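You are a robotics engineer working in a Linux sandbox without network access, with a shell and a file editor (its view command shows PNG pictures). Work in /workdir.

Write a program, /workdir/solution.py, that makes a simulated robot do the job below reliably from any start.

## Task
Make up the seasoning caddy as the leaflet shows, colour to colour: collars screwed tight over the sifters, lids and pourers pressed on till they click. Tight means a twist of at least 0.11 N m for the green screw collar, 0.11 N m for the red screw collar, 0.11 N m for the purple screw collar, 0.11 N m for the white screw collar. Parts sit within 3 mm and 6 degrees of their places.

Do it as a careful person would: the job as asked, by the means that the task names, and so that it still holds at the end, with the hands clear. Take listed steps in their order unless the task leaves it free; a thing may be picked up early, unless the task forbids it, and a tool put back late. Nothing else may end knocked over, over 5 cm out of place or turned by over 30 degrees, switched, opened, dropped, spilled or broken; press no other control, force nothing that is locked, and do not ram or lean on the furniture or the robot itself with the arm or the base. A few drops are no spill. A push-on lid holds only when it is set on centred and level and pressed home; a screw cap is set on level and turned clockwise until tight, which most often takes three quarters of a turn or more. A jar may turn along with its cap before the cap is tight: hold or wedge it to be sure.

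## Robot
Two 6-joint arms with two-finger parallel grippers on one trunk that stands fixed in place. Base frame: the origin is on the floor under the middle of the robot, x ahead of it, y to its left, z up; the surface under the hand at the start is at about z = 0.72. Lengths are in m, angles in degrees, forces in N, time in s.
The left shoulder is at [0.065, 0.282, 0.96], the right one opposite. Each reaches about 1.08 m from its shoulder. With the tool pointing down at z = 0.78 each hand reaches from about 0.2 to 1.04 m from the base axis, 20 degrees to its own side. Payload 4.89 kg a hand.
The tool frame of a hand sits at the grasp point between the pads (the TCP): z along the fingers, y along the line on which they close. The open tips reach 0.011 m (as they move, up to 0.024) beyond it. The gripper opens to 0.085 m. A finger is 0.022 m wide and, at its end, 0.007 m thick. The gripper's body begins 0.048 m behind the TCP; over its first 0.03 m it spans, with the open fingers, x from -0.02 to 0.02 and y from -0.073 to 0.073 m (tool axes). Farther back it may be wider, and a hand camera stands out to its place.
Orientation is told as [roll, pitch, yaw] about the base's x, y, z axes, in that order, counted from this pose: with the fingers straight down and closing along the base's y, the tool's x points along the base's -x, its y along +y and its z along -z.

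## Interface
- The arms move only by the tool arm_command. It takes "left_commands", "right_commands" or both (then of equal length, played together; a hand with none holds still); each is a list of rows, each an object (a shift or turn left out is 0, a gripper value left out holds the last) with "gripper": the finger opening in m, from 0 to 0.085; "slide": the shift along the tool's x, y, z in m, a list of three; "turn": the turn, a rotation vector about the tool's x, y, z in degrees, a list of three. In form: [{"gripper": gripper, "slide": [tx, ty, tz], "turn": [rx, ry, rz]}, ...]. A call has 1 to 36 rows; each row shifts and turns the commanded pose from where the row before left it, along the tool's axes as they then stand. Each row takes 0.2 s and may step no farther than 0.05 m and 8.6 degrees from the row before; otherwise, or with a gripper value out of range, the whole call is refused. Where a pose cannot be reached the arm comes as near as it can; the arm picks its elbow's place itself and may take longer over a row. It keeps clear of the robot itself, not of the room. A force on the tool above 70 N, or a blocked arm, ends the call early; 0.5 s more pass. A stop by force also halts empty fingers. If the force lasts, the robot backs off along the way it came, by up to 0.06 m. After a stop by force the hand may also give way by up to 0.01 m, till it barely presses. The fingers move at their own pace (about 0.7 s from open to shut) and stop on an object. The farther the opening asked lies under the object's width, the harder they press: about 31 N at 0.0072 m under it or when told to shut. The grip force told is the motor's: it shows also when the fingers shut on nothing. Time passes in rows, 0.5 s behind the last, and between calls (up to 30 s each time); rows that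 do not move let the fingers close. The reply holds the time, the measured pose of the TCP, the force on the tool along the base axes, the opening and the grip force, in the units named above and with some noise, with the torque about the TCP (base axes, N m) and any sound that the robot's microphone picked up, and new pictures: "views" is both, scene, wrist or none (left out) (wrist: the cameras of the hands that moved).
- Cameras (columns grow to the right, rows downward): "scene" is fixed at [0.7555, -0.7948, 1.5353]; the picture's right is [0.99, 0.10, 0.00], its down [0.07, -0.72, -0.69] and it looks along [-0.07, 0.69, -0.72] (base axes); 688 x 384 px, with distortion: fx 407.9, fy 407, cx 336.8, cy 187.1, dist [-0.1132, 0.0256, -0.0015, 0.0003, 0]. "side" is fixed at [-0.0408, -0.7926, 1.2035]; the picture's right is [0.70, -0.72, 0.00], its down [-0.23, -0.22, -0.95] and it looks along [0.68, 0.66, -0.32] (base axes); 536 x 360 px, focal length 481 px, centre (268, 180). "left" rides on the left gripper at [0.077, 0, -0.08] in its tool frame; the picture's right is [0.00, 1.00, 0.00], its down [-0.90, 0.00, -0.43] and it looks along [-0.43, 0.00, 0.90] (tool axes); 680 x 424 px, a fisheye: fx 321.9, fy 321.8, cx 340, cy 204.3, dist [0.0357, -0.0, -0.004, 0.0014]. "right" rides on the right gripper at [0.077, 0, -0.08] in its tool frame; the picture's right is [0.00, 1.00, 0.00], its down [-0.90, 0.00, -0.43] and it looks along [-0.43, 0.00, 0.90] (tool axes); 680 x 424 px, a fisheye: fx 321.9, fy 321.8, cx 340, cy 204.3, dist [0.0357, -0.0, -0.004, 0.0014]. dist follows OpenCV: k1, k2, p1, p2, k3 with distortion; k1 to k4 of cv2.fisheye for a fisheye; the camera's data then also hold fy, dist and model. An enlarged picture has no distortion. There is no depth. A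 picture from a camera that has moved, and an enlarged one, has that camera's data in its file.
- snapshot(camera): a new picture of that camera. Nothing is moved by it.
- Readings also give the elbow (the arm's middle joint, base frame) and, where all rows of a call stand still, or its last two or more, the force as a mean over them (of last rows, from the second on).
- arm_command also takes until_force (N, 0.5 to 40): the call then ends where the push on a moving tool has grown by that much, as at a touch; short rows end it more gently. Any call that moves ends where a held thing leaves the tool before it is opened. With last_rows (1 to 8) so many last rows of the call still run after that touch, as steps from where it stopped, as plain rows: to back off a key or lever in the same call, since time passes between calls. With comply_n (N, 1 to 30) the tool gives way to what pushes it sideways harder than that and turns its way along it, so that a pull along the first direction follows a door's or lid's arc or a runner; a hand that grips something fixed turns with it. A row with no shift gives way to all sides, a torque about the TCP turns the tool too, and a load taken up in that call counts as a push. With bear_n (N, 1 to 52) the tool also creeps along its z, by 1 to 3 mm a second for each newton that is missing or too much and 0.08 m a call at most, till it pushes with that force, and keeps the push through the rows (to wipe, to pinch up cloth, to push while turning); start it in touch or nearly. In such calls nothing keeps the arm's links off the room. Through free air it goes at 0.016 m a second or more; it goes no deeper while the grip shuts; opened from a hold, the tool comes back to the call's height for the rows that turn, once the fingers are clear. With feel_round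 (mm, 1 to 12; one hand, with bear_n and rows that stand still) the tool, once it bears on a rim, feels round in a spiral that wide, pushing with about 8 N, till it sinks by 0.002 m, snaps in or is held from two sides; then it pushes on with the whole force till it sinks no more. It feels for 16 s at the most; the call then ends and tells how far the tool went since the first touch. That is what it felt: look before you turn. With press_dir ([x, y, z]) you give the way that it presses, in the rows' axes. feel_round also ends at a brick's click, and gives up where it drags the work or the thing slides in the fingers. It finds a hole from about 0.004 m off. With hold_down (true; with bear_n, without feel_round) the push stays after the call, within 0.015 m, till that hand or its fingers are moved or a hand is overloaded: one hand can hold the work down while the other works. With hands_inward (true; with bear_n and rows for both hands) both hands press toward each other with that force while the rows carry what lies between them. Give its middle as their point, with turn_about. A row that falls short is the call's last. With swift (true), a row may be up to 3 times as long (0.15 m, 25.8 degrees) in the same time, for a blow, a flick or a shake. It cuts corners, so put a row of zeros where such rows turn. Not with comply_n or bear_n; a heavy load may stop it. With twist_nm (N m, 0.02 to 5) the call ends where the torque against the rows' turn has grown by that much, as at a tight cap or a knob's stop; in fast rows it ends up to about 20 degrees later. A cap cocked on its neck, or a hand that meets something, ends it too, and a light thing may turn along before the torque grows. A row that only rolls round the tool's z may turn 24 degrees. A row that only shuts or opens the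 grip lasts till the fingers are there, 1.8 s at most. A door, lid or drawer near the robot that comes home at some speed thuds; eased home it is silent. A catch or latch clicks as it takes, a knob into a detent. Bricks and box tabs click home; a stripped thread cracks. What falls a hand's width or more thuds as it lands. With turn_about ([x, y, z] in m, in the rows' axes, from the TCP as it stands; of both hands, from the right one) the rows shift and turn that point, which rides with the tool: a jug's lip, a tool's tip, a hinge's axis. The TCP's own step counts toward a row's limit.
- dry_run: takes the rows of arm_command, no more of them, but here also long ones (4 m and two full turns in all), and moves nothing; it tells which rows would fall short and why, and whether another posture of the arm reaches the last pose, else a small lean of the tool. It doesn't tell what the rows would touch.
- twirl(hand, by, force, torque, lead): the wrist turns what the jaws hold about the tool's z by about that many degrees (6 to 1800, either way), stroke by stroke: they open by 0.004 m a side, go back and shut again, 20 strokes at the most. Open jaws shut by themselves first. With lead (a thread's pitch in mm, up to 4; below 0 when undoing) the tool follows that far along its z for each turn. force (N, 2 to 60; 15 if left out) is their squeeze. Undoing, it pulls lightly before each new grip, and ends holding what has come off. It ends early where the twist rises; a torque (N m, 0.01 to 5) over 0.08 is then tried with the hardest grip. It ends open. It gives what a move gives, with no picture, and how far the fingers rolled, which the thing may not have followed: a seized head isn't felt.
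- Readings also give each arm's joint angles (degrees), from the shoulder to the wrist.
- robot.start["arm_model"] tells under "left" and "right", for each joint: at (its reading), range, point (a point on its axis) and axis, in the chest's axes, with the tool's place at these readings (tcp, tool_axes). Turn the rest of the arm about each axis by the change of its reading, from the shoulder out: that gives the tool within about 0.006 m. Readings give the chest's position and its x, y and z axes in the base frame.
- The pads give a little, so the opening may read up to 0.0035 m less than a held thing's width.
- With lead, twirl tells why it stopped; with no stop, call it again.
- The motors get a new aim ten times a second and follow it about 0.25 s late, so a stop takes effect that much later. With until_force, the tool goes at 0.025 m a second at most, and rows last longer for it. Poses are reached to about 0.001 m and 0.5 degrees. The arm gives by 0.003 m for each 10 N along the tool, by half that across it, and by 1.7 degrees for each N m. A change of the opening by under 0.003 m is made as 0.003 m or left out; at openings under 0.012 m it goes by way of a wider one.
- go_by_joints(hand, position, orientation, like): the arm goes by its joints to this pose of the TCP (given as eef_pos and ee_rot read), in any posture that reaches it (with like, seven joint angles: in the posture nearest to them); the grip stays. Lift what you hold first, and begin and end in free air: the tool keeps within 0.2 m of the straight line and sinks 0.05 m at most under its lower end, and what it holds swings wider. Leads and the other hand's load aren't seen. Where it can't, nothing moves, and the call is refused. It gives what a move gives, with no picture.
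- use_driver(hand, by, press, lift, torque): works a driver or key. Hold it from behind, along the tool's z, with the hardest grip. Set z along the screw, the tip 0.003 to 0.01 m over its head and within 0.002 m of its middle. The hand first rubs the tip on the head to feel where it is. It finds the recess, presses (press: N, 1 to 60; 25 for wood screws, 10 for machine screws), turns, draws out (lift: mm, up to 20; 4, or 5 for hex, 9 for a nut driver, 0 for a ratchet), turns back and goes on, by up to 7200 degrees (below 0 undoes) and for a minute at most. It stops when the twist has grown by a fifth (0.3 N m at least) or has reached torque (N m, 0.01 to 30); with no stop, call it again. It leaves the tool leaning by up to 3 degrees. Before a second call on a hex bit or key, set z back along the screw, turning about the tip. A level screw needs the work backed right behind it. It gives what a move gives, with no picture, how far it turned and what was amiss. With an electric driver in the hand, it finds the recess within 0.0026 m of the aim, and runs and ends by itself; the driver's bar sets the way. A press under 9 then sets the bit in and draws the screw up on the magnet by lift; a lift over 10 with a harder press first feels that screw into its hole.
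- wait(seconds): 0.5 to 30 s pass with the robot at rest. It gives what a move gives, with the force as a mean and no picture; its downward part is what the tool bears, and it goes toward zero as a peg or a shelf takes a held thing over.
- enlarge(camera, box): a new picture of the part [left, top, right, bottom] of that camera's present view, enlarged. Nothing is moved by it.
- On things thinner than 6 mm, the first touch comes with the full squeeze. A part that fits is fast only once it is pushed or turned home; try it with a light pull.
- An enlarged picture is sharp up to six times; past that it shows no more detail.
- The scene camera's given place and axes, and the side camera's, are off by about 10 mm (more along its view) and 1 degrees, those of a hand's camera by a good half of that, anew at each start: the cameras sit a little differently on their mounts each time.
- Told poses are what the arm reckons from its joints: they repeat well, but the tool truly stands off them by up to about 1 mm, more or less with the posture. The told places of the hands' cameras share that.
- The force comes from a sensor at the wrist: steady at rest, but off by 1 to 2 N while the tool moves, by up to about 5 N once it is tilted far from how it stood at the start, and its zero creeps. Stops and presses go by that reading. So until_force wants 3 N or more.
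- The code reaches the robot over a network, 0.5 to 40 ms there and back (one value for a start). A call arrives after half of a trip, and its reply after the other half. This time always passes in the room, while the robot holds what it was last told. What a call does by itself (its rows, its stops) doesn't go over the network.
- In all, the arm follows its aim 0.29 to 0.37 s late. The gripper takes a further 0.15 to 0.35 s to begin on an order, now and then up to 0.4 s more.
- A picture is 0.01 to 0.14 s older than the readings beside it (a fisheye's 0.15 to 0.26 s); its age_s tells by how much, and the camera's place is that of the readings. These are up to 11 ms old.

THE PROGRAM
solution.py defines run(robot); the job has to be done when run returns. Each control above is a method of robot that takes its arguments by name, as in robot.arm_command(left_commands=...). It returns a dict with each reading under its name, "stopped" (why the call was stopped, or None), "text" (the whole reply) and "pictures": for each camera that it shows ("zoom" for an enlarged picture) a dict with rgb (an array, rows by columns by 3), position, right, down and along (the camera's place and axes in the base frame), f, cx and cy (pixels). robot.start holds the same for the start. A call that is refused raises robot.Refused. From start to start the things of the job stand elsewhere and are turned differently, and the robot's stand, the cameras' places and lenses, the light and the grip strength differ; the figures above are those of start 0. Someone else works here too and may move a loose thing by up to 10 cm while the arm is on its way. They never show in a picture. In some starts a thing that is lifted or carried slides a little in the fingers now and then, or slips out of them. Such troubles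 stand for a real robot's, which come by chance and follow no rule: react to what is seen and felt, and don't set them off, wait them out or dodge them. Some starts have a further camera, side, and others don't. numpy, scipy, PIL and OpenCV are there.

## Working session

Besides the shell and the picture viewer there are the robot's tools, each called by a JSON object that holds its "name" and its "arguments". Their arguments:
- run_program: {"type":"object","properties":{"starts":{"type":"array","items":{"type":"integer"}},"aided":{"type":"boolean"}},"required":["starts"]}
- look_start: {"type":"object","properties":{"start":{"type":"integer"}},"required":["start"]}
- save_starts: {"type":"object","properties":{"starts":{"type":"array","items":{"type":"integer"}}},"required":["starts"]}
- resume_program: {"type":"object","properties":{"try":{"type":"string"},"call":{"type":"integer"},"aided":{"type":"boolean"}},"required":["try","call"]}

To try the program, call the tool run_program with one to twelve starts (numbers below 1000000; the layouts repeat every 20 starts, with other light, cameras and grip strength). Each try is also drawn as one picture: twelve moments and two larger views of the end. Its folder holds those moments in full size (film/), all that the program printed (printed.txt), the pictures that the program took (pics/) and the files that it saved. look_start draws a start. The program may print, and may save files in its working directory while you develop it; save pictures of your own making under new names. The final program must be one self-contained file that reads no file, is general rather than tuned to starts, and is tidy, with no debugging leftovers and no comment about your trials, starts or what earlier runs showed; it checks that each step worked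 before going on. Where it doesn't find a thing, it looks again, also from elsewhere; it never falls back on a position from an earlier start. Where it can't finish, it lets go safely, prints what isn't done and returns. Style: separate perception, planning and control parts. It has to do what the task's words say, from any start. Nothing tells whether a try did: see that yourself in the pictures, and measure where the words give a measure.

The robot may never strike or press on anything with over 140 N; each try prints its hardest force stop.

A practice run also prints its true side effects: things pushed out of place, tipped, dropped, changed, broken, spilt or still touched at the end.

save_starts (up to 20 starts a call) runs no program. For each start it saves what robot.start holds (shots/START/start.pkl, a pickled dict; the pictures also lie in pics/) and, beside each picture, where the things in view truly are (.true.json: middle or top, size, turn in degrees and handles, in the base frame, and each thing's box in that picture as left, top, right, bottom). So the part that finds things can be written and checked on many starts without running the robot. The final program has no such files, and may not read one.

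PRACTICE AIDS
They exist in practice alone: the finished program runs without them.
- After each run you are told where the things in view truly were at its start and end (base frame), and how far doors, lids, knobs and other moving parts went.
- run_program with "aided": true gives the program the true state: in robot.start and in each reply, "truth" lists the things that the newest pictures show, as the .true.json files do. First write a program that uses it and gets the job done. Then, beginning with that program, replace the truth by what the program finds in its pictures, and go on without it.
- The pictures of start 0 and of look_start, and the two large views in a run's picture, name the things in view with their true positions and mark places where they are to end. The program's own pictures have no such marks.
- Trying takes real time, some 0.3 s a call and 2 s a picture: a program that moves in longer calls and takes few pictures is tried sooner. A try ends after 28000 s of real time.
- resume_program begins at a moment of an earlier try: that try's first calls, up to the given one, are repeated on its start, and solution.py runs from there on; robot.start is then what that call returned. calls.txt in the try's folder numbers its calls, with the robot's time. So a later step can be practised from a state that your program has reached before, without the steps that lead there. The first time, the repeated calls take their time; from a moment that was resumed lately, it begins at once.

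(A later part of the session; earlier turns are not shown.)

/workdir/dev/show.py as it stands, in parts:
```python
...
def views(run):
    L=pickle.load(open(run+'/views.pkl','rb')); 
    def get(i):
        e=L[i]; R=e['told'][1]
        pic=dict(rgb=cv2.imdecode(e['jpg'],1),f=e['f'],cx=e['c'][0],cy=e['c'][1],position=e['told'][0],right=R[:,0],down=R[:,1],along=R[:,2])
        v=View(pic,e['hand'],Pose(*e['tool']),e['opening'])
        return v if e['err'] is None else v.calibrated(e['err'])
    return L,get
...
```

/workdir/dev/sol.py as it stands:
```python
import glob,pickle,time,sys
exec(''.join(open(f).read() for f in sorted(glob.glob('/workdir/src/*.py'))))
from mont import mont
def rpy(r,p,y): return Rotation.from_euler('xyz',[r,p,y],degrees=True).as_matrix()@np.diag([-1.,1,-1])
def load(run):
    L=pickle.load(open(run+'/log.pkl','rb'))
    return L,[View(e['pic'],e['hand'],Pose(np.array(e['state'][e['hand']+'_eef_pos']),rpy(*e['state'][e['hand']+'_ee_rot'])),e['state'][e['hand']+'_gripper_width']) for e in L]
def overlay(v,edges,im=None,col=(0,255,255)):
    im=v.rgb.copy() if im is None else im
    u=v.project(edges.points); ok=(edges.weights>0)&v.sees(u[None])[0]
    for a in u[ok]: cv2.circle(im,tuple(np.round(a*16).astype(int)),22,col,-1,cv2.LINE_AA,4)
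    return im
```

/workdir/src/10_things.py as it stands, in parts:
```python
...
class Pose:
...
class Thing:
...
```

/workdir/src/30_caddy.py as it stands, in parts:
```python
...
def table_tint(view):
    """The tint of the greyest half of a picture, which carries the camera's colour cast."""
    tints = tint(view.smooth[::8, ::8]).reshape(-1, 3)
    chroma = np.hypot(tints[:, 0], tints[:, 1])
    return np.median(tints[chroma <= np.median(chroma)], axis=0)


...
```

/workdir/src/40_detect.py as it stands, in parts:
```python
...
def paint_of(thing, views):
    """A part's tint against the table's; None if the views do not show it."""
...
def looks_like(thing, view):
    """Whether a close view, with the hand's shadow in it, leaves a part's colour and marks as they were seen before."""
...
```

```bash
cd /workdir && cat src/30_caddy.py src/60_arm.py; cat dev/e12.py dev/hook.py dev/t27.py dev/t28.py dev/st.py
```

```text
# ======================================================================================================================
# Perception: the table as seen from above
# ======================================================================================================================

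class Plan:
    """A grid over a part of the table on which pictures are laid out; columns run along x and rows along y."""

    def __init__(self, area, step):
        self.origin, self.step = np.array(area[:2], float), step
        xs, ys = (np.arange(area[i], area[i + 2], step, dtype=np.float32) for i in (0, 1))
        self.x, self.y = np.meshgrid(xs, ys)

    def layers(self, views, height):
        """For each view: the window of the grid that it covers, its picture at this height, and where that holds."""
        for view in views:
            side = len(view.rgb)
            rays = view.rays(np.array([[0, 0], [side, 0], [0, side], [side, side]]))
            drop = view.camera.p[2] - TABLE - height
            corners = view.camera.p[:2] + rays[:, :2] * (drop / np.maximum(-rays[:, 2:], 0.2))
            low = np.maximum((corners.min(0) - self.origin) / self.step, 0).astype(int)
            high = np.minimum((corners.max(0) - self.origin) / self.step, self.x.shape[::-1]).astype(int)
            if (high - low).min() < 8:
                continue
            window = np.s_[low[1]:high[1], low[0]:high[0]]
            x, y = self.x[window], self.y[window]
            pixels = view.project(np.dstack([x, y, np.full_like(x, TABLE + height)]))
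            steep = np.hypot(x - view.camera.p[0], y - view.camera.p[1]) < 1.15 * drop
            yield window, view.colours(pixels), view.sees(pixels) & steep

    def mean(self, views, height, measure):
        """The mean over the views of measure(picture), and the number of views behind each cell."""
        total, count = None, np.zeros(self.x.shape, np.float32)
        for window, picture, valid in self.layers(views, height):
            values = measure(picture)
            if total is None:
                total = np.zeros(self.x.shape + values.shape[2:], np.float32)
            total[window] += values * valid[..., None]
            count[window] += valid
        return total / np.maximum(count, 1)[..., None], count

    def place(self, row, column):
        return float(self.x[row, column]), float(self.y[row, column])


def around(point, reach):
    return point[0] - reach, point[1] - reach, point[0] + reach, point[1] + reach


def tint(rgb):
    """Redness, yellowness and lightness on a log scale, so that the first two hardly change with the light."""
    red, green, blue = np.moveaxis(np.log(np.asarray(rgb, np.float32) + 12), -1, 0)
    return np.stack([red - green, (red + green) / 2 - blue, (red + green + blue) / 3], -1)


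def table_tint(view):
    """The tint of the greyest half of a picture, which carries the camera's colour cast."""
    tints = tint(view.smooth[::8, ::8]).reshape(-1, 3)
    chroma = np.hypot(tints[:, 0], tints[:, 1])
    return np.median(tints[chroma <= np.median(chroma)], axis=0)


def caddy_template(yaw, step):
    """The caddy's tints from above with a rim of table round it, and the mask of that patch."""
    grid = np.arange(-round(0.17 / step), round(0.17 / step) + 1) * step
    x, y, _ = np.moveaxis(np.dstack([*np.meshgrid(grid, grid), np.zeros((len(grid),) * 2)]) @ turn("z", yaw), -1, 0)
    picture = np.full(x.shape + (3,), PAINT["grey"], np.float32)
    picture[(abs(x) < CADDY_HALF[0]) & (abs(y) < CADDY_HALF[1])] = PAINT["oak"]
    for colour, (column, row) in POCKETS.items():
        aside = abs(x - column * POCKET_PITCH[0])
        picture[(aside < POCKET_HALF) & (abs(y - row * POCKET_PITCH[1]) < POCKET_HALF)] = 0.5 * np.array(PAINT[colour])
        picture[(aside < TAG_HALF[0]) & (abs(y - row * TAG_ROW) < TAG_HALF[1])] = PAINT[colour]
    mask = (abs(x) < CADDY_HALF[0] + 0.012) & (abs(y) < CADDY_HALF[1] + 0.012)
    tints = tint(picture)
    tints = (tints - tints[mask].mean(0)) * mask[..., None] * (1, 1, 0.5)
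    return (tints / np.linalg.norm(tints)).astype(np.float32), mask.astype(np.float32)


def match_caddy(views, area, yaws, step):
    """The caddy's rough pose by its colours, and the correlation of the match."""
    plan = Plan(area, step)
    tints, count = plan.mean(views, CADDY_HEIGHT, tint)
    tints = (tints - np.median(tints[count > 0], axis=0)) * (count > 0)[..., None] * np.float32((1, 1, 0.5))
    best = (-1.0, None)
    for yaw in yaws:
        template, mask = caddy_template(yaw, step)
        product = sum(cv2.filter2D(tints[..., c], -1, template[..., c], borderType=0) for c in range(3))
        sums = cv2.filter2D(tints, -1, mask, borderType=0)
        power = cv2.filter2D((tints ** 2).sum(2), -1, mask, borderType=0) - (sums ** 2).sum(2) / mask.sum()
        score = product / np.sqrt(np.maximum(power, 0.02 * mask.sum()))
        cell = np.unravel_index(score.argmax(), score.shape)
        if score[cell] > best[0]:
            best = (float(score[cell]), Pose.flat(*plan.place(*cell), yaw=yaw))
    return best[1], best[0]


def search_caddy(views):
    rough, _ = match_caddy(views, WORK_AREA, np.radians(np.arange(0, 360, 6)), 0.004)
    return match_caddy(views, around(rough.p, 0.19), rough.yaw + np.radians(np.arange(-5, 6)), 0.002)


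def fit_caddy(views, guess):
    """The caddy's exact pose from the edges of its top and its name tags."""
    edges = caddy_edges()
    step, quality = align(lambda x: [(view, edges.placed(guess.nudged(x))) for view in views],
                          (0.005, 0.005, 0, 0, 0, 0.03), (0.004, 0.003, 0.002, 0.001, 0.001))
    return guess.nudged(step), quality


MOUNT_SPREADS = np.array([0.02, 0.02, 0, 0, 0, 0.05, 0.008, 0.008, 0.008, 0.012, 0.012, 0.012])


def mounted_scene(views, caddy, x):
    """The caddy's edges, nudged by x[:6], in views whose camera is moved on its mount by x[6:]."""
    placed = caddy_edges().placed(caddy.nudged(x[:6]))
    return [(view.mounted(x[6:]), placed) for view in views]


def caddy_in_picture(view, caddy):
    """The caddy's edges, placed so that they fit one view however its camera may be off."""
    rough, _ = match_caddy([view], around(caddy.p, 0.19), caddy.yaw + np.radians(np.arange(-4, 5)), 0.002)
    toward_eye = rough.R.T @ unit(view.camera.p - rough.p)
    starts = [np.append(0.008 * steps * toward_eye, np.zeros(3)) for steps in (1, -1, 2, -2, 3, -3)]
    edges = caddy_edges()
    x, _ = best_alignment(lambda x: [(view, edges.placed(rough.nudged(x)))], (0.005, 0.005, 0.008, 0.01, 0.01, 0.02),
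                          (0.004, 0.003, 0.003, 0.002, 0.002, 0.001, 0.001), starts)
    return edges.placed(rough.nudged(x))


def rough_mount(views, caddy):
    """Roughly how a hand's camera sits on its mount, and the caddy's pose, from views that each show all of it."""
    seen = [view.project(caddy_in_picture(view, caddy).points[::16]) for view in views]

    def misfit(scaled):
        pairs = mounted_scene(views, caddy, scaled * MOUNT_SPREADS)
        gaps = [view.project(placed.points[::16]) - pixels for (view, placed), pixels in zip(pairs, seen)]
        return np.concatenate([np.ravel(gaps) / 2, scaled])

    x = least_squares(misfit, np.zeros(len(MOUNT_SPREADS)), loss="soft_l1").x * MOUNT_SPREADS
    return x[6:], caddy.nudged(x[:6])


def exact_mount(views, error, caddy):
    """Refines a mount's error and the caddy's pose by the caddy's edges. Also returns the quality of the fit."""
    start = np.concatenate([np.zeros(6), error])
    x, quality = align(lambda x: mounted_scene(views, caddy, start + x), MOUNT_SPREADS, (0.003, 0.002, 0.0015, 0.0015))
    return error + x[6:], caddy.nudged(x[:6]), quality


# ======================================================================================================================
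# Control: one arm with its hand and camera
# ======================================================================================================================

ROW_SHIFT, ROW_TURN, ROWS_PER_CALL = 0.047, np.radians(8.2), 36
FULL_OPENING = 0.085
HOVER = 0.055  # over a part: clear of it, and near enough for a good look


class Setback(Exception):
    """A step did not work out, and may be tried again."""


class Missing(Setback):
    def __init__(self, thing):
        super().__init__(f"the {thing} is not where it was")
        self.thing = thing


class BadHold(Setback):
    """The part has to be put down and taken afresh."""


class CaddyMoved(Setback):
    """The caddy has to be looked for."""


class Stuck(Exception):
    """The job cannot go on."""


def rows_through(poses):
    steps = [a.inverse() @ b for a, b in zip(poses, poses[1:])]
    return [{"slide": step.p.tolist(), "turn": Rotation.from_matrix(step.R).as_rotvec(degrees=True).tolist()}
            for step in steps]


def pose_gap(a, b):
    """The distance and the angle between two poses."""
    return np.linalg.norm(a.p - b.p), Rotation.from_matrix(a.R.T @ b.R).magnitude()


class Arm:
    def __init__(self, robot, hand, readings):
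        self.robot, self.hand, self.readings = robot, hand, readings
        chest = Pose(np.array(readings["chest position"]), np.array(readings["chest axes"]).T)
        self.chain = Kinematics(readings["arm_model"][hand], chest)
        self.lens = readings["pictures"][hand]
        self.aim = self.pose  # the commanded pose, from which the rows of a call count
        self.mount_error = None
        self.heard = ""  # the sounds of its calls since this was last emptied
        self.held = None  # the part in the fingers, with its pose in the tool frame
        self.held_width = 0.0

    def reading(self, name):
        return np.array(self.readings[f"{self.hand}_{name}"])

    @property
    def pose(self):
        R = Rotation.from_euler("xyz", self.reading("ee_rot"), degrees=True).as_matrix()
        return Pose(self.reading("eef_pos"), R @ POINTING_DOWN)

    @property
    def opening(self):
        return float(self.reading("gripper_width"))

    @property
    def twist(self):
        """How far the wrist is turned from straight."""
        return self.pose.yaw - self.chain.bearing(self.pose.p)

    def load(self):
        """A list with the held part at its place in the world, or an empty one."""
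        return [self.held.at(self.pose @ self.held.pose)] if self.held else []

    def gripping(self):
        """Whether the fingers still have the held part between them."""
        return self.opening > self.held_width - 0.0055

    def body(self):
        """Points over the hand and what it holds, in the tool frame."""
        return np.concatenate([hand_points(self.opening)] + ([self.held.outline()] if self.held else []))

    def ask(self, name, **arguments):
        try:
            return getattr(self.robot, name)(**arguments)
        except self.robot.Refused as refusal:
            raise Setback(f"the robot refused a call: {refusal}") from refusal

    def call(self, name, **arguments):
        """A call that moves the arm; its readings and sounds are kept."""
        reply = self.ask(name, **arguments)
        self.readings.update(reply)
        self.heard += " ".join(line for line in reply["text"].splitlines() if line.startswith("heard"))
        return reply

    def send(self, rows, **options):
        reply = self.call("arm_command", **{self.hand + "_commands": rows}, **options)
        if reply["stopped"]:
            self.aim = self.pose
        return reply

    def can_follow(self, corners):
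        """Whether the robot finds the path within reach and clear of itself."""
        rows = rows_through(sampled(self.chain, [self.aim] + corners, 0.15, 0.6))
        return "fall short" not in self.ask("dry_run", **{self.hand + "_commands": rows})["text"]

    def move(self, target, pace=1.0, corrections=1):
        """Goes straight to the pose through free air, easing in and out, and checks that it got there."""
        between, length, angle = glide(self.chain, self.aim, target)
        if length < 0.0001 and angle < np.radians(0.1):
            return
        shares = np.linspace(0, 1, int(1.5 * max(length / ROW_SHIFT, angle / ROW_TURN) / pace) + 2)
        rows = rows_through([between(share ** 2 * (3 - 2 * share)) for share in shares]) + [{}]
        for first in range(0, len(rows), ROWS_PER_CALL):
            stopped = self.send(rows[first:first + ROWS_PER_CALL])["stopped"]
            if stopped:
                raise Setback(f"the {self.hand} arm was stopped: {stopped}")
        distance, angle = pose_gap(self.pose, target)
        self.aim = target.shifted(0.3 * (self.pose.p - target.p))
        if distance > 0.002 or angle > np.radians(0.4):
            self.aim = self.pose
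        if distance > 0.003 or angle > np.radians(2):
            if not corrections:
                raise Setback(f"the {self.hand} arm fell short by {distance * 1000:.0f} mm")
            self.move(target, pace, corrections - 1)

    def rise(self, height):
        """Goes straight up, unless the tool is that high already."""
        if height > self.pose.p[2] + 0.001:
            self.move(self.aim.shifted(UP * (height - self.aim.p[2])), pace=0.6)

    def feel_toward(self, target, force, row=0.004):
        """Goes slowly to the pose, but ends at a touch. Returns whether something was touched."""
        between, length, _ = glide(self.chain, self.aim, target)
        poses = [between(share) for share in np.linspace(0, 1, min(int(length / row), ROWS_PER_CALL - 2) + 2)]
        self.aim = target
        return bool(self.send(rows_through(poses) + [{}], until_force=force)["stopped"])

    def twirl(self, degrees, torque):
        """Screws what is between the fingers by that much at most. Returns whether the twist rose to the torque."""
        reply = self.call("twirl", hand=self.hand, by=degrees, force=20, torque=torque,
                          lead=float(np.sign(degrees)) * THREAD_PITCH * 1000)
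        self.aim = self.pose
        return "rose to the torque" in reply["text"]

    def set_opening(self, opening):
        self.send([{"gripper": float(np.clip(opening, 0, FULL_OPENING))}, {}])

    def close_on(self, thing):
        """Grips a part, which has to stop the fingers at its width."""
        self.held_width = grip_width(thing)
        self.set_opening(self.held_width - 0.009)
        if not self.gripping() or self.opening > self.held_width + 0.002:
            self.set_opening(clear_opening(thing))
            raise Missing(thing)
        grip = self.pose.inverse() @ thing.pose
        self.held = thing.at(grip.shifted((0, -grip.p[1], 0)))

    def release(self):
        """Opens the fingers just clear of the held part, and returns that as it stands in the world."""
        part, = self.load()
        self.set_opening(clear_opening(part))
        self.held = None
        return part

    def rise_over(self, thing):
        self.rise(thing.outline()[:, 2].max() + HOVER)

    def picture(self, box):
        reply = self.ask("enlarge", camera=self.hand, box=box)
< truncated lines 320-332 >
...= np.clip((high - low).max() / 2 + 22, 60, size.min() / 2)
        middle = np.clip((low + high) / 2, half, size - half)
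        return self.picture([int(value) for value in (*(middle - half), *(middle + half))])

    def look_below(self):
        """A wide picture of the table straight under the camera."""
        height, width = self.lens["rgb"].shape[:2]
        return self.picture([int(0.23 * width), 0, int(0.77 * width), int(0.54 * height)])


# props small parts against things or lays them on the caddy, then has them found and picked up
import random
def true_near(cell, p):
    r = cell.worker.robot.snapshot(camera='scene')
    for t in r.get('truth', []):
        if level_gap(t['centre'], p) < 0.06: tr('  TRUE', t['name'], mm(t['centre']), t['yaw'], t['tilt'])
def prop(cell, mode, rng):
    arm, scene = cell.worker, cell.scene; part = arm.held
    for _ in range(60):
        if mode == 'top':
            spot = scene.caddy.to_world((rng.choice((-0.041, 0.041)) + rng.uniform(-.004, .004), rng.uniform(-0.01, 0.01), 0))
            rests = [part.resting(spot[:2], turn('z', a)) for a in np.radians(np.arange(0, 360, 30))]
            tools = [r.pose.shifted(UP * (CADDY_HEIGHT + 0.003)) @ part.pose.inverse() for r in rests]
        else:
            tilt = np.radians(rng.uniform(50, 55) if mode == 'wall' else rng.uniform(35, 55))
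            if mode == 'wall':
                side = rng.randrange(4); h = scene.caddy.yaw + side * np.pi / 2
                base = scene.caddy.p + turn('z', h) @ (CADDY_HALF[side % 2], rng.uniform(-0.06, 0.06), 0)
            else:
                base = rng.choice([t for t in scene.loose if t.kind in ('collar', 'lid')]).middle; h = rng.uniform(0, 2 * np.pi)
            for d in np.arange(0.005, 0.07, 0.001):
                R = turn('z', h) @ turn('y', tilt); rest = part.resting((base + d * turn('z', h)[:, 0])[:2], R)
                if scene.clearance(rest.outline()) > 0.0005: break
            tools = [rest.pose.shifted(UP * 0.001) @ Pose(np.zeros(3), turn('z', a)) @ part.pose.inverse() for a in (0,)]
            tools = [t.shifted(UP * max(0, TABLE + 0.002 - t.to_world(open_hand(part))[:, 2].min())) for t in tools]
        tool = cell.choose(arm, tools, open_hand(part))
        if tool: break
    else:
        tr('NO PLACE'); put_down(cell, arm); return None
    cell.travel(arm, tool.shifted(UP * 0.04)); arm.feel_toward(tool, 4); part = arm.release(); arm.rise_over(part)
    return part
def survey_again(*a): pass
NEAR = []
_likeliest = Scene.likeliest
def _near(self, kind, colour):
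    keep = self.loose
    if NEAR: self.loose = [t for t in keep if all(level_gap(t.middle, o) > 0.02 for o in NEAR)]
    try: return _likeliest(self, kind, colour)
    finally: self.loose = keep
Scene.likeliest = _near
_step('look_in_odd_places')
_odd = look_in_odd_places
def look_in_odd_places(cell, kind, p):
    n = len(LOG); _odd(cell, kind, p)
    tr('  odd', n, [f"{t} t{np.degrees(np.arccos(np.clip(t.pose.R[2,2],-1,1))):.0f} h{np.degrees(t.heading):.0f} {mm(t.middle)} {t.score:.2f}" for t in cell.scene.loose if t.kind == kind and level_gap(t.middle, p) < 0.2])
def attempts(cell, kind, colour):
    setback = None
    for _ in range(6):
        try:
            if setback: recover(cell, setback, kind, colour)
            if cell.worker.held is None: pick_up(cell, kind, colour)
            return True
        except Setback as t: setback = t; print(' ', t)
        except Stuck as t: print(' ', t); return False
def run(robot):
    try:
        cell = Cell(robot); first_survey(cell); rng = random.Random(int(cell.scene.caddy.p[0] * 1e5))
        for colour in ('white', 'green'):
            try: work_on(cell, 'jar', colour)
            except Setback as t: recover(cell, t, 'jar', colour); empty_hand(cell, cell.worker)
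        modes = ['part', 'part', 'wall', 'part', 'top']; kinds = ['sifter', 'sifter', 'lid', 'lid', 'collar']; rng.shuffle(kinds)
        for mode, kind, colour in zip(modes, kinds, ('white', 'purple', 'red', 'green', rng.choice(SHAKER_COLOURS))):
            NEAR.clear(); cell.scene.lost = []
            if not attempts(cell, kind, colour): continue
            try: part = prop(cell, mode, rng)
            except Setback as t: print('prop failed', t); recover(cell, t, kind, colour); empty_hand(cell, cell.worker); continue
            if not part: continue
            tr('TRIAL', mode, part, mm(part.middle)); NEAR[:] = [t.middle for t in cell.scene.loose if t.kind == kind]
            cell.scene.write_off(part); look_round(cell, part); true_near(cell, part.middle)
            flat = cell.scene.likeliest(kind, colour) is not None
            ok = attempts(cell, kind, colour); print(mode, part, 'plain' if flat else 'odd', 'OK' if ok else 'FAILED'); dump()
            if ok:
                try: put_down(cell, cell.worker)
                except Setback as t: print('put_down', t); recover(cell, t, kind, colour); empty_hand(cell, cell.worker)
    except Exception: traceback.print_exc()
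    dump()


# ---- dev hook
import pickle, time, sys, traceback, os
LOG = []
np.set_printoptions(suppress=True, linewidth=200)
def mm(v): return (np.asarray(v) * 1000).round(1).tolist()
def deg(R): return Rotation.from_matrix(R).as_rotvec(degrees=True).round(1).tolist()
_OUT = open('trace.txt', 'w')
def tr(*a): print(*a, file=_OUT, flush=True)
_pic = Arm.picture
def _picture(self, box):
    v = _pic(self, box)
    f = sys._getframe(2)
    LOG.append(dict(tag=f.f_code.co_name, hand=self.hand, jpg=cv2.imencode('.jpg', v.rgb, [1, 96])[1], f=v.focus, c=v.centre,
                    told=(v.told.p, v.told.R), tool=(v.tool.p, v.tool.R), opening=v.opening, err=self.mount_error, t=self.readings['time_s']))
    return v
Arm.picture = _picture
_call = Arm.call
def _c(self, name, **k):
    r = _call(self, name, **k)
    extra = [t for t in r['text'].split('\n') if not t.startswith(('left_', 'right_', 'chest', 'time_s')) and 'joints allow' not in t]
    opts = {a: b for a, b in k.items() if not a.endswith('_commands')}
    if extra or (opts and list(opts) != ['until_force']):
        tr('   ', r['time_s'], name, opts, mm(self.pose.p), 'F', r[self.hand + '_force'], 'T', r[self.hand + '_ft_torque'], 'w', r[self.hand + '_gripper_width'], [e.replace('the force on the tool changed by as much as was asked','UF').split('; the commanded pose')[0][:400] for e in extra])
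    return r
Arm.call = _c
def _wrap(name, show):
    f = globals()[name]
    def g(*a, **k):
        r = f(*a, **k)
        if sys._getframe(1).f_code.co_name not in ('detect',): show(r, *a, **k)
        return r
    globals()[name] = g
def _note(kind, pose): LOG[-1].setdefault('fit', []).append((kind, pose.p, pose.R))
def _s1(r, thing, views, *a): _note(thing.kind, r.pose); tr(' pic', len(LOG) - 1, 'table', thing, mm(r.pose.p), 'd', mm(r.pose.p - thing.pose.p)[:2], deg(r.pose.R @ thing.pose.R.T)[2], 'q', round(r.score, 2))
def _s2(r, thing, view, *a, **k): _note(thing.kind, r.pose); tr(' pic', len(LOG) - 1, 'top', thing, mm(r.pose.p), 'd', mm(r.pose.p - thing.pose.p)[:2], deg(r.pose.R @ thing.pose.R.T)[2], 'q', round(r.score, 2))
def _s3(r, thing, view): grip = thing.pose; _note(thing.kind, view.tool @ r[0]); tr(' pic', len(LOG) - 1, 'hand', thing, mm(r[0].p), 'd', mm(r[0].p - grip.p), deg(r[0].R @ grip.R.T), 'q', round(r[1], 2), 'w', view.opening)
def _s4(r, views, guess): _note('caddy', r[0]); tr(' pic', len(LOG) - 1, 'caddy', mm(r[0].p)[:2], 'd', mm(r[0].p - guess.p)[:2], deg(r[0].R @ guess.R.T)[2], 'q', round(r[1], 2))
def _s5(r, *a): tr('calibrate', mm(r[0][:3]), np.degrees(r[0][3:]).round(2), mm(r[1].p), round(np.degrees(r[1].yaw), 2), 'q', round(r[2], 2))
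_wrap('fit_on_table', _s1); _wrap('fit_seated', _s2); _wrap('fit_in_hand', _s3); _wrap('fit_caddy', _s4); _wrap('exact_mount', _s5); _wrap('find_leaflet', lambda r, *a: tr('leaflet', mm(r[0].p), round(np.degrees(r[0].yaw), 1), 'q', round(r[1], 2)))
def dump(): pickle.dump(LOG, open('views.pkl', 'wb'))
def truth(job, word=''):
    r = job.worker.robot.snapshot(camera='scene')
    for t in r.get('truth', []):
        if word in t['name']: tr('  TRUE', t['name'], mm(t['centre']), t['yaw'], t['tilt'], mm(t['foot_top_z']))
def save_state(job, name):
    """For resume_program: prints the number of calls by the time."""
    S = dict(arms=[{k: v for k, v in a.__dict__.items() if k not in ('robot', 'readings')} for a in job.arms],
             job={k: v for k, v in job.__dict__.items() if k not in ('arms', 'worker')}, worker=job.worker.hand)
    def plain(o):
        if isinstance(o, (Pose, Thing, Scene, Kinematics, Plan)): return ('@', type(o).__name__, plain(o.__dict__))
        if isinstance(o, dict): return {k: plain(v) for k, v in o.items()}
        if isinstance(o, list): return [plain(v) for v in o]
        if isinstance(o, tuple): return tuple(plain(v) for v in o)
        return o
    pickle.dump(plain(S), open(name + '.pkl', 'wb')); tr('STATE', name, job.worker.readings['time_s'])
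def load_state(robot, path):
    def back(o):
        if isinstance(o, tuple) and len(o) == 3 and isinstance(o[0], str) and o[0] == '@':
            x = object.__new__(globals()[o[1]]); x.__dict__.update(back(o[2])); return x
        if isinstance(o, dict): return {k: back(v) for k, v in o.items()}
        if isinstance(o, list): return [back(v) for v in o]
        if isinstance(o, tuple): return tuple(back(v) for v in o)
        return o
    S = back(pickle.load(open(path, 'rb'))); job = object.__new__(Cell); job.__dict__.update(S['job']); job.arms = []
    readings = dict(robot.wait(seconds=0.5))
    for d in S['arms']:
        a = object.__new__(Arm); a.__dict__.update(d); a.robot = robot; a.readings = readings; a.aim = a.pose; a.heard = ''; job.arms.append(a)
    job.__dict__.setdefault('done', set(job.scene.seated))
    job.arms.sort(key=lambda a: a.hand != S['worker'])
    return job
def _step(name):
    f = globals()[name]
    def g(cell, *a, **k):
        tr('#', cell.worker.readings['time_s'], name, *[x.hand if isinstance(x, Arm) else (mm(x.p), round(np.degrees(x.yaw)), 'lean', round(np.degrees(np.arcsin(x.R[2, 0])))) if isinstance(x, Pose) else mm(x) if isinstance(x, np.ndarray) and x.ndim == 1 else '' if isinstance(x, np.ndarray) else x for x in a])
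        r = f(cell, *a, **k)
        if name in ('first_survey', 'survey_again', 'look_round'): tr('  loose', len(cell.scene.loose), [f"{t}{('','(l)','(o)')[t.attitude]} {t.middle[0]:.3f} {t.middle[1]:.3f} {t.score:.2f}" for t in cell.scene.loose])
        if name == 'press_top': tr('  proud', mm(r))
        if name == 'work_on' and a[1] in ('green', 'yellow') or name == 'first_survey': save_state(cell, 's_' + (a[0] if a else 'survey'))
        return r
    globals()[name] = g
for _n in ('work_on', 'take', 'put_down', 'recover', 'look_round', 'survey_again', 'first_survey', 'find_caddy', 'press_top', 'hover_over', 'square_up', 'withdraw'): _step(_n)
_run = run
def run(robot):
    try: _run(robot)
    except Exception: traceback.print_exc()
    dump()
def go_on(robot, path):
    try:
        cell = load_state(robot, '/workdir/runs/' + path)
        assemble(cell)
        withdraw(cell)
    except Exception: traceback.print_exc()
    dump()
_recover = recover
def recover(cell, setback, *a):
    n = len(LOG); pic = cell.worker.robot.enlarge(camera='scene', box=[150, 40, 560, 384])['pictures']['zoom']['rgb']
    cv2.imwrite(f'rec_{n}.jpg', pic[..., ::-1]); dump()
    return _recover(cell, setback, *a)
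# t27.py RUN,first,count,x,y,kind: the search in odd places
from st import *
ims=[]
for spec in sys.argv[1:]:
    run,a,n,x,y,kind=spec.split(','); L,get=views('runs/'+run); V=[get(i) for i in range(int(a),int(a)+int(n))]; p=np.array([float(x),float(y),TABLE])
    scene,_=state(f'runs/{run}/s_survey.pkl')
    for e in L[:int(a)]:
        for k,pp,R in e.get('fit',[]):
            if k=='caddy': scene.caddy=Pose(pp,R)
    t0=time.time(); D=detect(V,around(p,.17),after_a_fall(kind)+propped_up(kind),scene.ruled_out); t1=time.time()
    D+=detect(V,around(p,.17),[(kind,a) for a in SHAPES[kind].attitudes],scene.off_caddy,CADDY_HEIGHT)
    print(spec,round(t1-t0,1),round(time.time()-t1,1),[f"{d} t{np.degrees(np.arccos(np.clip(d.pose.R[2,2],-1,1))):.0f} {mm(d.middle)} {d.score:.2f}" for d in D if d.kind==kind])
    for d in D:
        if d.kind==kind and (d.leaning or d.middle[2]>.75):
            for v in V[:2]:
                im=overlay(v,part_edges(d.kind,d.pose,v)); c=v.project(d.middle).astype(int); ims.append(cv2.getRectSubPix(im,(160,160),tuple(map(float,c))))
if ims: mont(ims,6,300,'v/a.png',None)
# t28.py RUN,first,count,x,y,kind: leaning candidates near a point
from st import *
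ims=[]
for spec in sys.argv[1:]:
    run,a,n,x,y,kind=spec.split(','); L,get=views('runs/'+run); V=[get(i) for i in range(int(a),int(a)+int(n))]; p=np.array([float(x),float(y),TABLE])
    print(spec)
    for g in propose(V,around(p,.05),propped_up(kind),0):
        if level_gap(g.middle,p)>.015: continue
        S=best_views(V,g.middle,5); t=fit_on_table(g,S); t2=fit_on_table(g,S,starts=ring_of_starts(0.004))
        q=[round(fit_on_table(t,[v],(0.002,0.0015,0.001)).score,2) for v in S[:3]]
        tl=lambda d:round(np.degrees(np.arccos(d.pose.R[2,2])))
        print('  ',tl(g),round(np.degrees(g.heading)),mm(g.middle),'g %.2f'%g.score,'->',tl(t),round(np.degrees(t.heading)),mm(t.middle),'%.2f %.2f'%(t.score,t2.score),q,identify(t,S),np.round(paint_of(t,S),2),shows_sieve(t,S))
        for v in V:
            im=overlay(v,part_edges(t.kind,t.pose,v)); c=v.project(t.middle).astype(int); ims.append(cv2.getRectSubPix(im,(140,140),tuple(map(float,c))))
mont(ims,9,210,'v/a.png',None)
from show import *
np.set_printoptions(suppress=True,linewidth=220)
def state(path):
    G=globals()
    def back(o):
        if isinstance(o, tuple) and len(o) == 3 and isinstance(o[0], str) and o[0] == '@':
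            x = object.__new__(G[o[1]]); x.__dict__.update(back(o[2])); return x
        if isinstance(o, dict): return {k: back(v) for k, v in o.items()}
        if isinstance(o, list): return [back(v) for v in o]
        if isinstance(o, tuple): return tuple(back(v) for v in o)
        return o
    S=back(pickle.load(open(path,'rb'))); return S['job']['scene'],{a['hand']:a['chain'] for a in S['arms']}
def mm(v): return (np.asarray(v)*1000).round(1).tolist()
def leaflet_box(P):
    w=LEAFLET_HALF_WIDTH; t=np.array([np.tan(LEAFLET_LEAN),0,1])*LEAFLET_HEIGHT
    return Edges.joined([line_edges((0,-w,0),(0,w,0),60)]+[line_edges((0,s*w,0),t+(0,s*w,0),40) for s in (-1,1)]+[line_edges(t+(0,-w,0),t+(0,w,0),60)]+[line_edges((0,s*w,0),(LEAFLET_DEPTH,s*w,0),20) for s in (-1,1)]+[line_edges((LEAFLET_DEPTH,-.5,0),(LEAFLET_DEPTH,.5,0),60)]).placed(P)

def mounts(run):
    S=pickle.load(open(run+'/s_survey.pkl','rb')); return {a['hand']:a['mount_error'] for a in S['arms']}
def survey_views(run):
    L,get=views(run); err=mounts(run)
    return [get(i).calibrated(err[e['hand']]) for i,e in enumerate(L[:15])]
```

```bash
cd /workdir && for s in 1 7; do echo == $s; cat runs/029_start$s/printed.txt | head -40; done; grep -n "TRIAL\|odd\|TRUE" runs/029_start7/trace.txt | cut -c1-330
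```

```text
== 1
  the sifter is not where it was
  the sifter is not where it was
  the sifter is not where it was
  the sifter is not where it was
  the sifter is not where it was
  the sifter is not where it was
part sifter odd FAILED
part purple lid odd OK
  the red lid is not where it was
  the red lid is not where it was
  the red lid is not where it was
  the red lid is not where it was
  the red lid is not where it was
  the red lid is not where it was
wall red lid odd FAILED
part green collar odd OK
top sifter odd OK
put_down the right arm was stopped: stopped in row 13 (right hand): the held thing left the tool; the commanded pose is now the measured one
Traceback (most recent call last):
  File "solution.py", line 2519, in run
    try: put_down(cell, cell.worker)
         ~~~~~~~~^^^^^^^^^^^^^^^^^^^
  File "solution.py", line 2423, in g
    r = f(cell, *a, **k)
  File "solution.py", line 2016, in put_down
    rest, early = touch_down(cell, arm, pitch)
                  ~~~~~~~~~~^^^^^^^^^^^^^^^^^^
  File "solution.py", line 2000, in touch_down
    cell.travel(arm, tool.shifted(UP * 0.04))
    ~~~~~~~~~~~^^^^^^^^^^^^^^^^^^^^^^^^^^^^^^
  File "solution.py", line 1715, in travel
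    self.follow(arm, target)
    ~~~~~~~~~~~^^^^^^^^^^^^^
  File "solution.py", line 1711, in follow
    arm.move(pose, pace=0.7 if arm.held else 1.0)
    ~~~~~~~~^^^^^^^^^^^^^^^^^^^^^^^^^^^^^^^^^^^^^
  File "solution.py", line 1591, in move
    raise Setback(f"the {self.hand} arm was stopped: {stopped}")
<run_path>.Setback: the right arm was stopped: stopped in row 13 (right hand): the held thing left the tool; the commanded pose is now the measured one

== 7
  no collar for the white place is to be seen
part white collar odd FAILED
part sifter odd OK
  the red lid is not where it was
  the red lid is not where it was
  the red lid is not where it was
  the red lid is not where it was
  the red lid is not where it was
  the red lid is not where it was
wall red lid odd FAILED
part sifter odd OK
  the red lid is not where it was
  the red lid is not where it was
  the red lid is not where it was
  the red lid is not where it was
  the red lid is not where it was
  the red lid is not where it was
38:TRIAL part white collar [378.7, -45.5, 758.0]
41:  TRUE purple screw collar [378.0, -31.0, 731.0] 96.0 0
42:# 309.8 look_in_odd_places collar [388.7, -18.8, 758.0]
43:  odd 58 ['white collar t40 h-95 [376.5, -49.3, 743.1] 1.14', 'red collar t0 h0 [505.5, 117.3, 731.0] 1.16', 'purple collar t0 h0 [377.3, -30.1, 731.0] 1.34']
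44:# 326.4 look_in_odd_places collar [365.4, -68.8, 758.0]
45:  odd 61 ['purple collar t90 h81 [369.9, -187.1, 781.5] 0.83', 'white collar t41 h-95 [376.4, -48.9, 743.7] 1.13', 'purple collar t0 h0 [377.3, -30.1, 731.0] 1.34']
50:TRIAL part sifter [580.6, 124.8, 740.6]
53:  TRUE steel sifter [580.0, 124.0, 736.0] -63.0 0
54:# 443.2 look_in_odd_places sifter [590.6, 151.5, 740.6]
55:  odd 70 ['sifter t140 h-135 [594.0, 146.6, 740.4] 0.69', 'sifter t1 h-138 [580.0, 123.1, 736.1] 1.26', 'sifter t0 h0 [656.6, 82.7, 725.5] 1.77']
67:TRIAL wall red lid [428.5, -163.9, 750.8]
70:  TRUE red shaker lid [417.0, -162.0, 741.0] 43.0 64
71:# 567.0 look_in_odd_places lid [438.5, -137.3, 750.8]
72:  odd 83 ['purple lid t90 h-104 [381.5, -202.4, 779.5] 1.00', 'red lid t44 h104 [419.3, -165.9, 738.5] 0.91', 'green lid t0 h0 [461.5, -8.8, 725.5] 1.51']
76:# 611.9 look_in_odd_places lid [429.3, -139.3, 738.5]
77:  odd 89 ['red lid t44 h106 [419.3, -166.0, 738.3] 0.93', 'green lid t0 h0 [461.6, -8.9, 725.5] 1.53', 'purple lid t90 h-104 [381.5, -202.4, 779.5] 1.00']
81:# 656.0 look_in_odd_places lid [429.3, -139.4, 738.3]
82:  odd 95 ['purple lid t90 h77 [374.1, -189.4, 779.5] 0.74', 'red lid t41 h108 [419.6, -166.8, 734.7] 0.92', 'green lid t0 h0 [461.5, -8.8, 725.5] 1.54']
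86:# 700.8 look_in_odd_places lid [429.6, -140.1, 734.7]
87:  odd 101 ['red lid t44 h106 [419.3, -165.9, 739.0] 0.92', 'green lid t0 h0 [461.5, -8.7, 725.5] 1.48', 'purple lid t90 h77 [374.1, -189.4, 779.5] 0.74']
91:# 743.8 look_in_odd_places lid [429.3, -139.3, 739.0]
92:  odd 107 ['red lid t44 h105 [419.6, -165.9, 739.1] 0.94', 'green lid t0 h0 [461.8, -8.8, 725.5] 1.50', 'purple lid t90 h77 [374.1, -189.4, 779.5] 0.74']
96:# 791.0 look_in_odd_places lid [429.6, -139.3, 739.1]
97:  odd 113 ['red lid t44 h105 [419.4, -166.0, 737.9] 0.93', 'green lid t0 h0 [461.7, -8.9, 725.5] 1.52', 'purple lid t90 h77 [374.1, -189.4, 779.5] 0.74']
102:TRIAL part sifter [474.8, 136.1, 740.8]
105:  TRUE steel sifter [476.0, 136.0, 733.0] 48.0 39
106:  TRUE red screw collar [506.0, 118.0, 731.0] -79.0 0
107:# 883.0 look_in_odd_places sifter [484.8, 162.8, 740.8]
108:  odd 122 ['sifter t35 h144 [476.4, 135.4, 731.1] 1.40']
119:# 957.2 look_in_odd_places lid [429.4, -139.3, 737.9]
120:  odd 132 ['red lid t90 h-17 [354.0, -210.2, 779.5] 0.87', 'red lid t43 h108 [419.5, -165.9, 738.8] 0.95', 'green lid t0 h0 [461.8, -8.8, 725.5] 1.53']
129:# 1026.0 look_in_odd_places lid [429.5, -139.3, 738.8]
130:  odd 142 ['red lid t44 h106 [419.8, -166.0, 737.9] 0.95', 'green lid t0 h0 [461.8, -8.9, 725.5] 1.53']
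134:# 1072.2 look_in_odd_places lid [429.8, -139.3, 737.9]
135:  odd 148 ['red lid t44 h106 [419.4, -165.8, 737.6] 0.94', 'green lid t0 h0 [461.6, -8.7, 725.5] 1.51']
139:# 1117.3 look_in_odd_places lid [429.4, -139.1, 737.6]
140:  odd 154 ['red lid t45 h105 [419.5, -166.0, 739.5] 0.93', 'green lid t0 h0 [461.5, -8.9, 725.5] 1.55']
```

```bash
cd /workdir && export PYTHONPATH=$PYTHONPATH:dev && for s in 4 6; do echo == $s; cat runs/029_start$s/printed.txt | uniq -c| head -40; done; grep -n -A14 "TRIAL top" runs/029_start4/trace.txt | cut -c1-260 | head -40; grep -n -A10 "TRIAL part sifter" runs/029_start6/trace.txt | cut -c1-200 | head -40
```

```text
== 4
      6   the sifter is not where it was
      1 part sifter plain FAILED
      1 part purple lid odd OK
      1 wall sifter plain OK
      1   no lid for the green place is to be seen
      1 part green lid odd FAILED
      6   the green collar is not where it was
      1 top green collar odd FAILED
== 6
      6   the white lid is not where it was
      1 part white lid plain FAILED
      6   the sifter is not where it was
      1 part sifter plain FAILED
      1 wall sifter plain OK
      1 part green lid odd OK
      6   the green collar is not where it was
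      1 top green collar odd FAILED
114:TRIAL top green collar [519.2, -136.2, 772.4]
115-# 746.8 look_round green collar
116-  loose 18 ['yellow pourer(l) 0.651 -0.035 1.21', 'green lid 0.292 -0.030 1.43', 'red lid(l) 0.434 -0.150 0.73', 'white lid 0.301 -0.140 0.71', 'brown cruet 0.321 -0.158 1.10', 'sifter 0.244 0.110 1.73', 'sifter 0.504 -0.362 1.76', 'red collar 0.443 0.196 
117-  TRUE oak caddy [516.0, -91.0, 739.0] -88.0 0
118-  TRUE parmesan jar [560.0, -172.0, 773.0] -88.0 0
119-  TRUE green screw collar [519.0, -135.0, 769.0] 139.0 0
120-# 760.6 look_in_odd_places collar [529.2, -109.5, 772.4]
121-  odd 111 ['green collar t0 h0 [518.4, -135.9, 769.0] 1.49']
122-# 772.9 take right green collar ([518.4, -135.9, 782.7], -15, 'lean', 0)
123- pic 114 table green collar [519.1, -136.0, 758.0] d [0.7, -0.1] 0.0 q 0.91
124-# 806.5 recover the green collar is not where it was collar green
125-# 806.5 look_round green collar
126-  loose 18 ['yellow pourer(l) 0.651 -0.035 1.22', 'green lid 0.292 -0.030 1.43', 'red lid(l) 0.434 -0.150 0.73', 'white lid 0.301 -0.140 0.71', 'brown cruet 0.321 -0.158 1.10', 'sifter 0.244 0.110 1.73', 'sifter 0.504 -0.362 1.76', 'red collar 0.443 0.196 
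127-# 817.5 look_in_odd_places collar [528.4, -109.2, 769.0]
128-  odd 118 ['red collar t90 h1 [448.9, -177.5, 781.5] 0.82', 'green collar t0 h0 [518.6, -135.5, 769.0] 1.51']
68:TRIAL part sifter [396.8, 42.7, 737.9]
69-# 436.5 look_round sifter
70-  loose 18 ['green collar 0.383 0.160 1.28', 'white collar 0.435 0.061 1.28', 'sifter 0.400 0.044 1.37', 'green lid 0.495 0.167 1.45', 'purple lid 0.767 -0.060 0.78', 'white lid 0.745 -0.025 1.04',
71-  TRUE steel sifter [400.0, 44.0, 729.0] -56.0 16
72-# 455.8 take right sifter ([399.7, 44.2, 749.4], 30, 'lean', 0)
73- pic 75 table sifter [399.7, 44.4, 720.0] d [0.0, 0.2] 0.0 q 0.64
74-# 463.2 recover the sifter is not where it was sifter purple
75-# 463.2 look_round sifter
76-  loose 18 ['white collar 0.435 0.062 1.21', 'green collar 0.383 0.160 1.31', 'sifter 0.399 0.044 1.37', 'green lid 0.494 0.167 1.48', 'purple lid 0.767 -0.060 0.78', 'white lid 0.745 -0.025 1.04',
77-# 473.9 take right sifter ([399.4, 44.5, 749.4], 30, 'lean', 0)
78- pic 79 table sifter [404.4, 46.8, 720.0] d [5.0, 2.3] 0.0 q 0.64
```

```bash
cd /workdir && export PYTHONPATH=$PYTHONPATH:dev && cat dev/show.py dev/ed.py; cat > dev/t29.py <<'EOF'
from st import *
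L,get=views('runs/029_start4'); v=get(114)
k,p,R=L[114]['fit'][0]; t=Thing('collar','green',Pose(p,R))
print(table_tint(v), paint_of(t,[v]), looks_like(t,v))
for i in (30,40,50,60): print(L[i]['tag'], table_tint(get(i)))
EOF
python3 dev/t29.py; grep -n -A12 "TRIAL part white lid" runs/029_start6/trace.txt | cut -c1-200;  grep -n -A12 "TRIAL part sifter" runs/029_start1/trace.txt | cut -c1-250; grep -n -A8 "TRIAL part sifter" runs/029_start4/trace.txt | cut -c1-250
```

```text
# show.py RUN idx cols size [raw]: pictures of a run with the fitted edges
from sol import *
def views(run):
    L=pickle.load(open(run+'/views.pkl','rb')); 
    def get(i):
        e=L[i]; R=e['told'][1]
        pic=dict(rgb=cv2.imdecode(e['jpg'],1),f=e['f'],cx=e['c'][0],cy=e['c'][1],position=e['told'][0],right=R[:,0],down=R[:,1],along=R[:,2])
        v=View(pic,e['hand'],Pose(*e['tool']),e['opening'])
        return v if e['err'] is None else v.calibrated(e['err'])
    return L,get
if __name__=='__main__':
    L,get=views(sys.argv[1])
    idx=eval('list(range(len(L)))['+sys.argv[2]+']') if ':' in sys.argv[2] else [int(a) for a in sys.argv[2].split(',')]
    ims=[]; idx=[i for i in idx if i<len(L)]
    for i in idx:
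        v=get(i); im=v.rgb.copy()
        if len(sys.argv)<6:
            for kind,p,R in L[i].get('fit',[]):
                im=overlay(v,caddy_edges().placed(Pose(p,R)) if kind=='caddy' else part_edges(kind,Pose(p,R),v),im)
        ims.append(im)
    mont(ims,int(sys.argv[3]),int(sys.argv[4]),'v/a.png',[f"{i} {L[i]['tag']}" for i in idx])
def sub(path, a, b, n=1):
    s=open(path).read()
    assert s.count(a)>=1, (path, a)
    if n==1: assert s.count(a)==1, (path, a, s.count(a))
    open(path,'w').write(s.replace(a,b))
def between(path, a, b, new):
    """replaces from the start of a up to the start of b (b None: to the end)"""
    s=open(path).read()
    assert s.count(a)==1, (path, a, s.count(a))
    i=s.index(a); j=len(s) if b is None else s.index(b,i)
    open(path,'w').write(s[:i]+new+s[j:])
[0.22709656 0.40480852 4.546945  ] [-0.8331692  -0.1462872  -0.06266427] False
seen_in_hand [-0.01267242 -0.00085187  4.7959557 ]
seen_in_hand [-0.00098705  0.012743    4.57514   ]
views_round [-0.01575184 -0.00879431  4.6499195 ]
confirm [-0.00990438  0.          4.4453626 ]
33:TRIAL part white lid [742.8, -26.4, 741.0]
34-# 251.8 look_round white lid
35-  loose 18 ['purple lid 0.767 -0.061 0.78', 'white lid 0.746 -0.025 1.02', 'red collar 0.615 0.139 1.13', 'red jar 0.757 -0.171 1.32', 'yellow pourer(l) 0.540 -0.228 1.04', 'brown cruet 0.764 -0.36
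36-  TRUE purple screw collar [758.0, -51.0, 731.0] 33.0 0
37-# 267.4 take right white lid ([745.7, -25.5, 745.1], -30, 'lean', 0)
38- pic 48 table white lid [744.0, -26.2, 720.0] d [-1.6, -0.7] 0.0 q 0.4
39-# 277.9 recover the white lid is not where it was lid white
40-# 277.9 look_round white lid
41-  loose 18 ['purple lid 0.768 -0.061 0.82', 'white lid 0.746 -0.026 0.98', 'red collar 0.615 0.139 1.12', 'red jar 0.757 -0.172 1.31', 'yellow pourer(l) 0.540 -0.228 1.04', 'brown cruet 0.764 -0.36
42-# 290.4 take right white lid ([745.9, -25.7, 745.1], -30, 'lean', 0)
43- pic 52 table white lid [744.6, -26.2, 720.0] d [-1.3, -0.5] 0.0 q 0.39
44-# 299.9 recover the white lid is not where it was lid white
45-# 299.9 look_round white lid
40:TRIAL part sifter [841.8, 185.1, 740.4]
41-# 306.3 look_round sifter
42-  loose 17 ['white lid 0.850 0.202 1.07', 'green collar 0.737 0.220 1.32', 'sifter 0.803 0.039 1.35', 'sifter 0.729 0.093 1.71', 'brown cruet 0.819 -0.302 0.86', 'brown pourer(l) 0.571 -0.289 0.93', 'white collar 0.818 -0.053 1.01', 'yellow pourer
43-  TRUE steel sifter [842.0, 185.0, 736.0] 150.0 0
44-# 329.2 look_in_odd_places sifter [851.8, 211.8, 740.4]
45-  odd 52 ['sifter t153 h-81 [848.2, 208.2, 737.2] 0.73', 'sifter t1 h125 [841.3, 185.6, 738.1] 1.24', 'sifter t50 h106 [802.7, 40.4, 737.1] 1.26', 'sifter t0 h0 [728.4, 93.4, 725.5] 1.70']
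46-# 340.9 take left sifter ([841.1, 185.9, 762.0], 65, 'lean', 0)
47- pic 55 table sifter [841.2, 185.1, 732.6] d [-0.1, -0.5] 0.0 q 0.95
48- pic 56 table sifter [841.3, 184.5, 732.6] d [0.1, -0.5] 0.0 q 0.83
49-# 368.4 recover the sifter is not where it was sifter white
50-# 368.4 look_round sifter
51-  loose 17 ['white lid 0.853 0.200 0.98', 'sifter 0.803 0.039 1.34', 'green collar 0.737 0.220 1.42', 'sifter 0.728 0.093 1.74', 'brown cruet 0.819 -0.302 0.86', 'brown pourer(l) 0.571 -0.289 0.93', 'white collar 0.818 -0.053 1.01', 'yellow pourer
52-# 382.5 look_in_odd_places sifter [851.3, 211.3, 738.1]
33:TRIAL part sifter [313.5, 147.7, 742.1]
34-# 258.6 look_round sifter
35-  loose 18 ['sifter 0.314 0.150 1.30', 'red collar 0.444 0.195 1.37', 'green collar 0.351 0.166 1.39', 'sifter 0.244 0.109 1.72', 'sifter 0.447 0.100 1.72', 'yellow pourer(l) 0.650 -0.035 0.99', 'brown pourer(l) 0.602 -0.311 1.04', 'brown cruet 0.
36-  TRUE steel sifter [315.0, 150.0, 729.0] -39.0 16
37-  TRUE green screw collar [351.0, 166.0, 731.0] -160.0 0
38-# 277.3 take right sifter ([314.2, 149.7, 749.4], 30, 'lean', 0)
39- pic 48 table sifter [319.2, 152.5, 720.0] d [5.1, 2.7] 0.0 q 0.68
40-# 285.2 recover the sifter is not where it was sifter white
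41-# 285.2 look_round sifter
```

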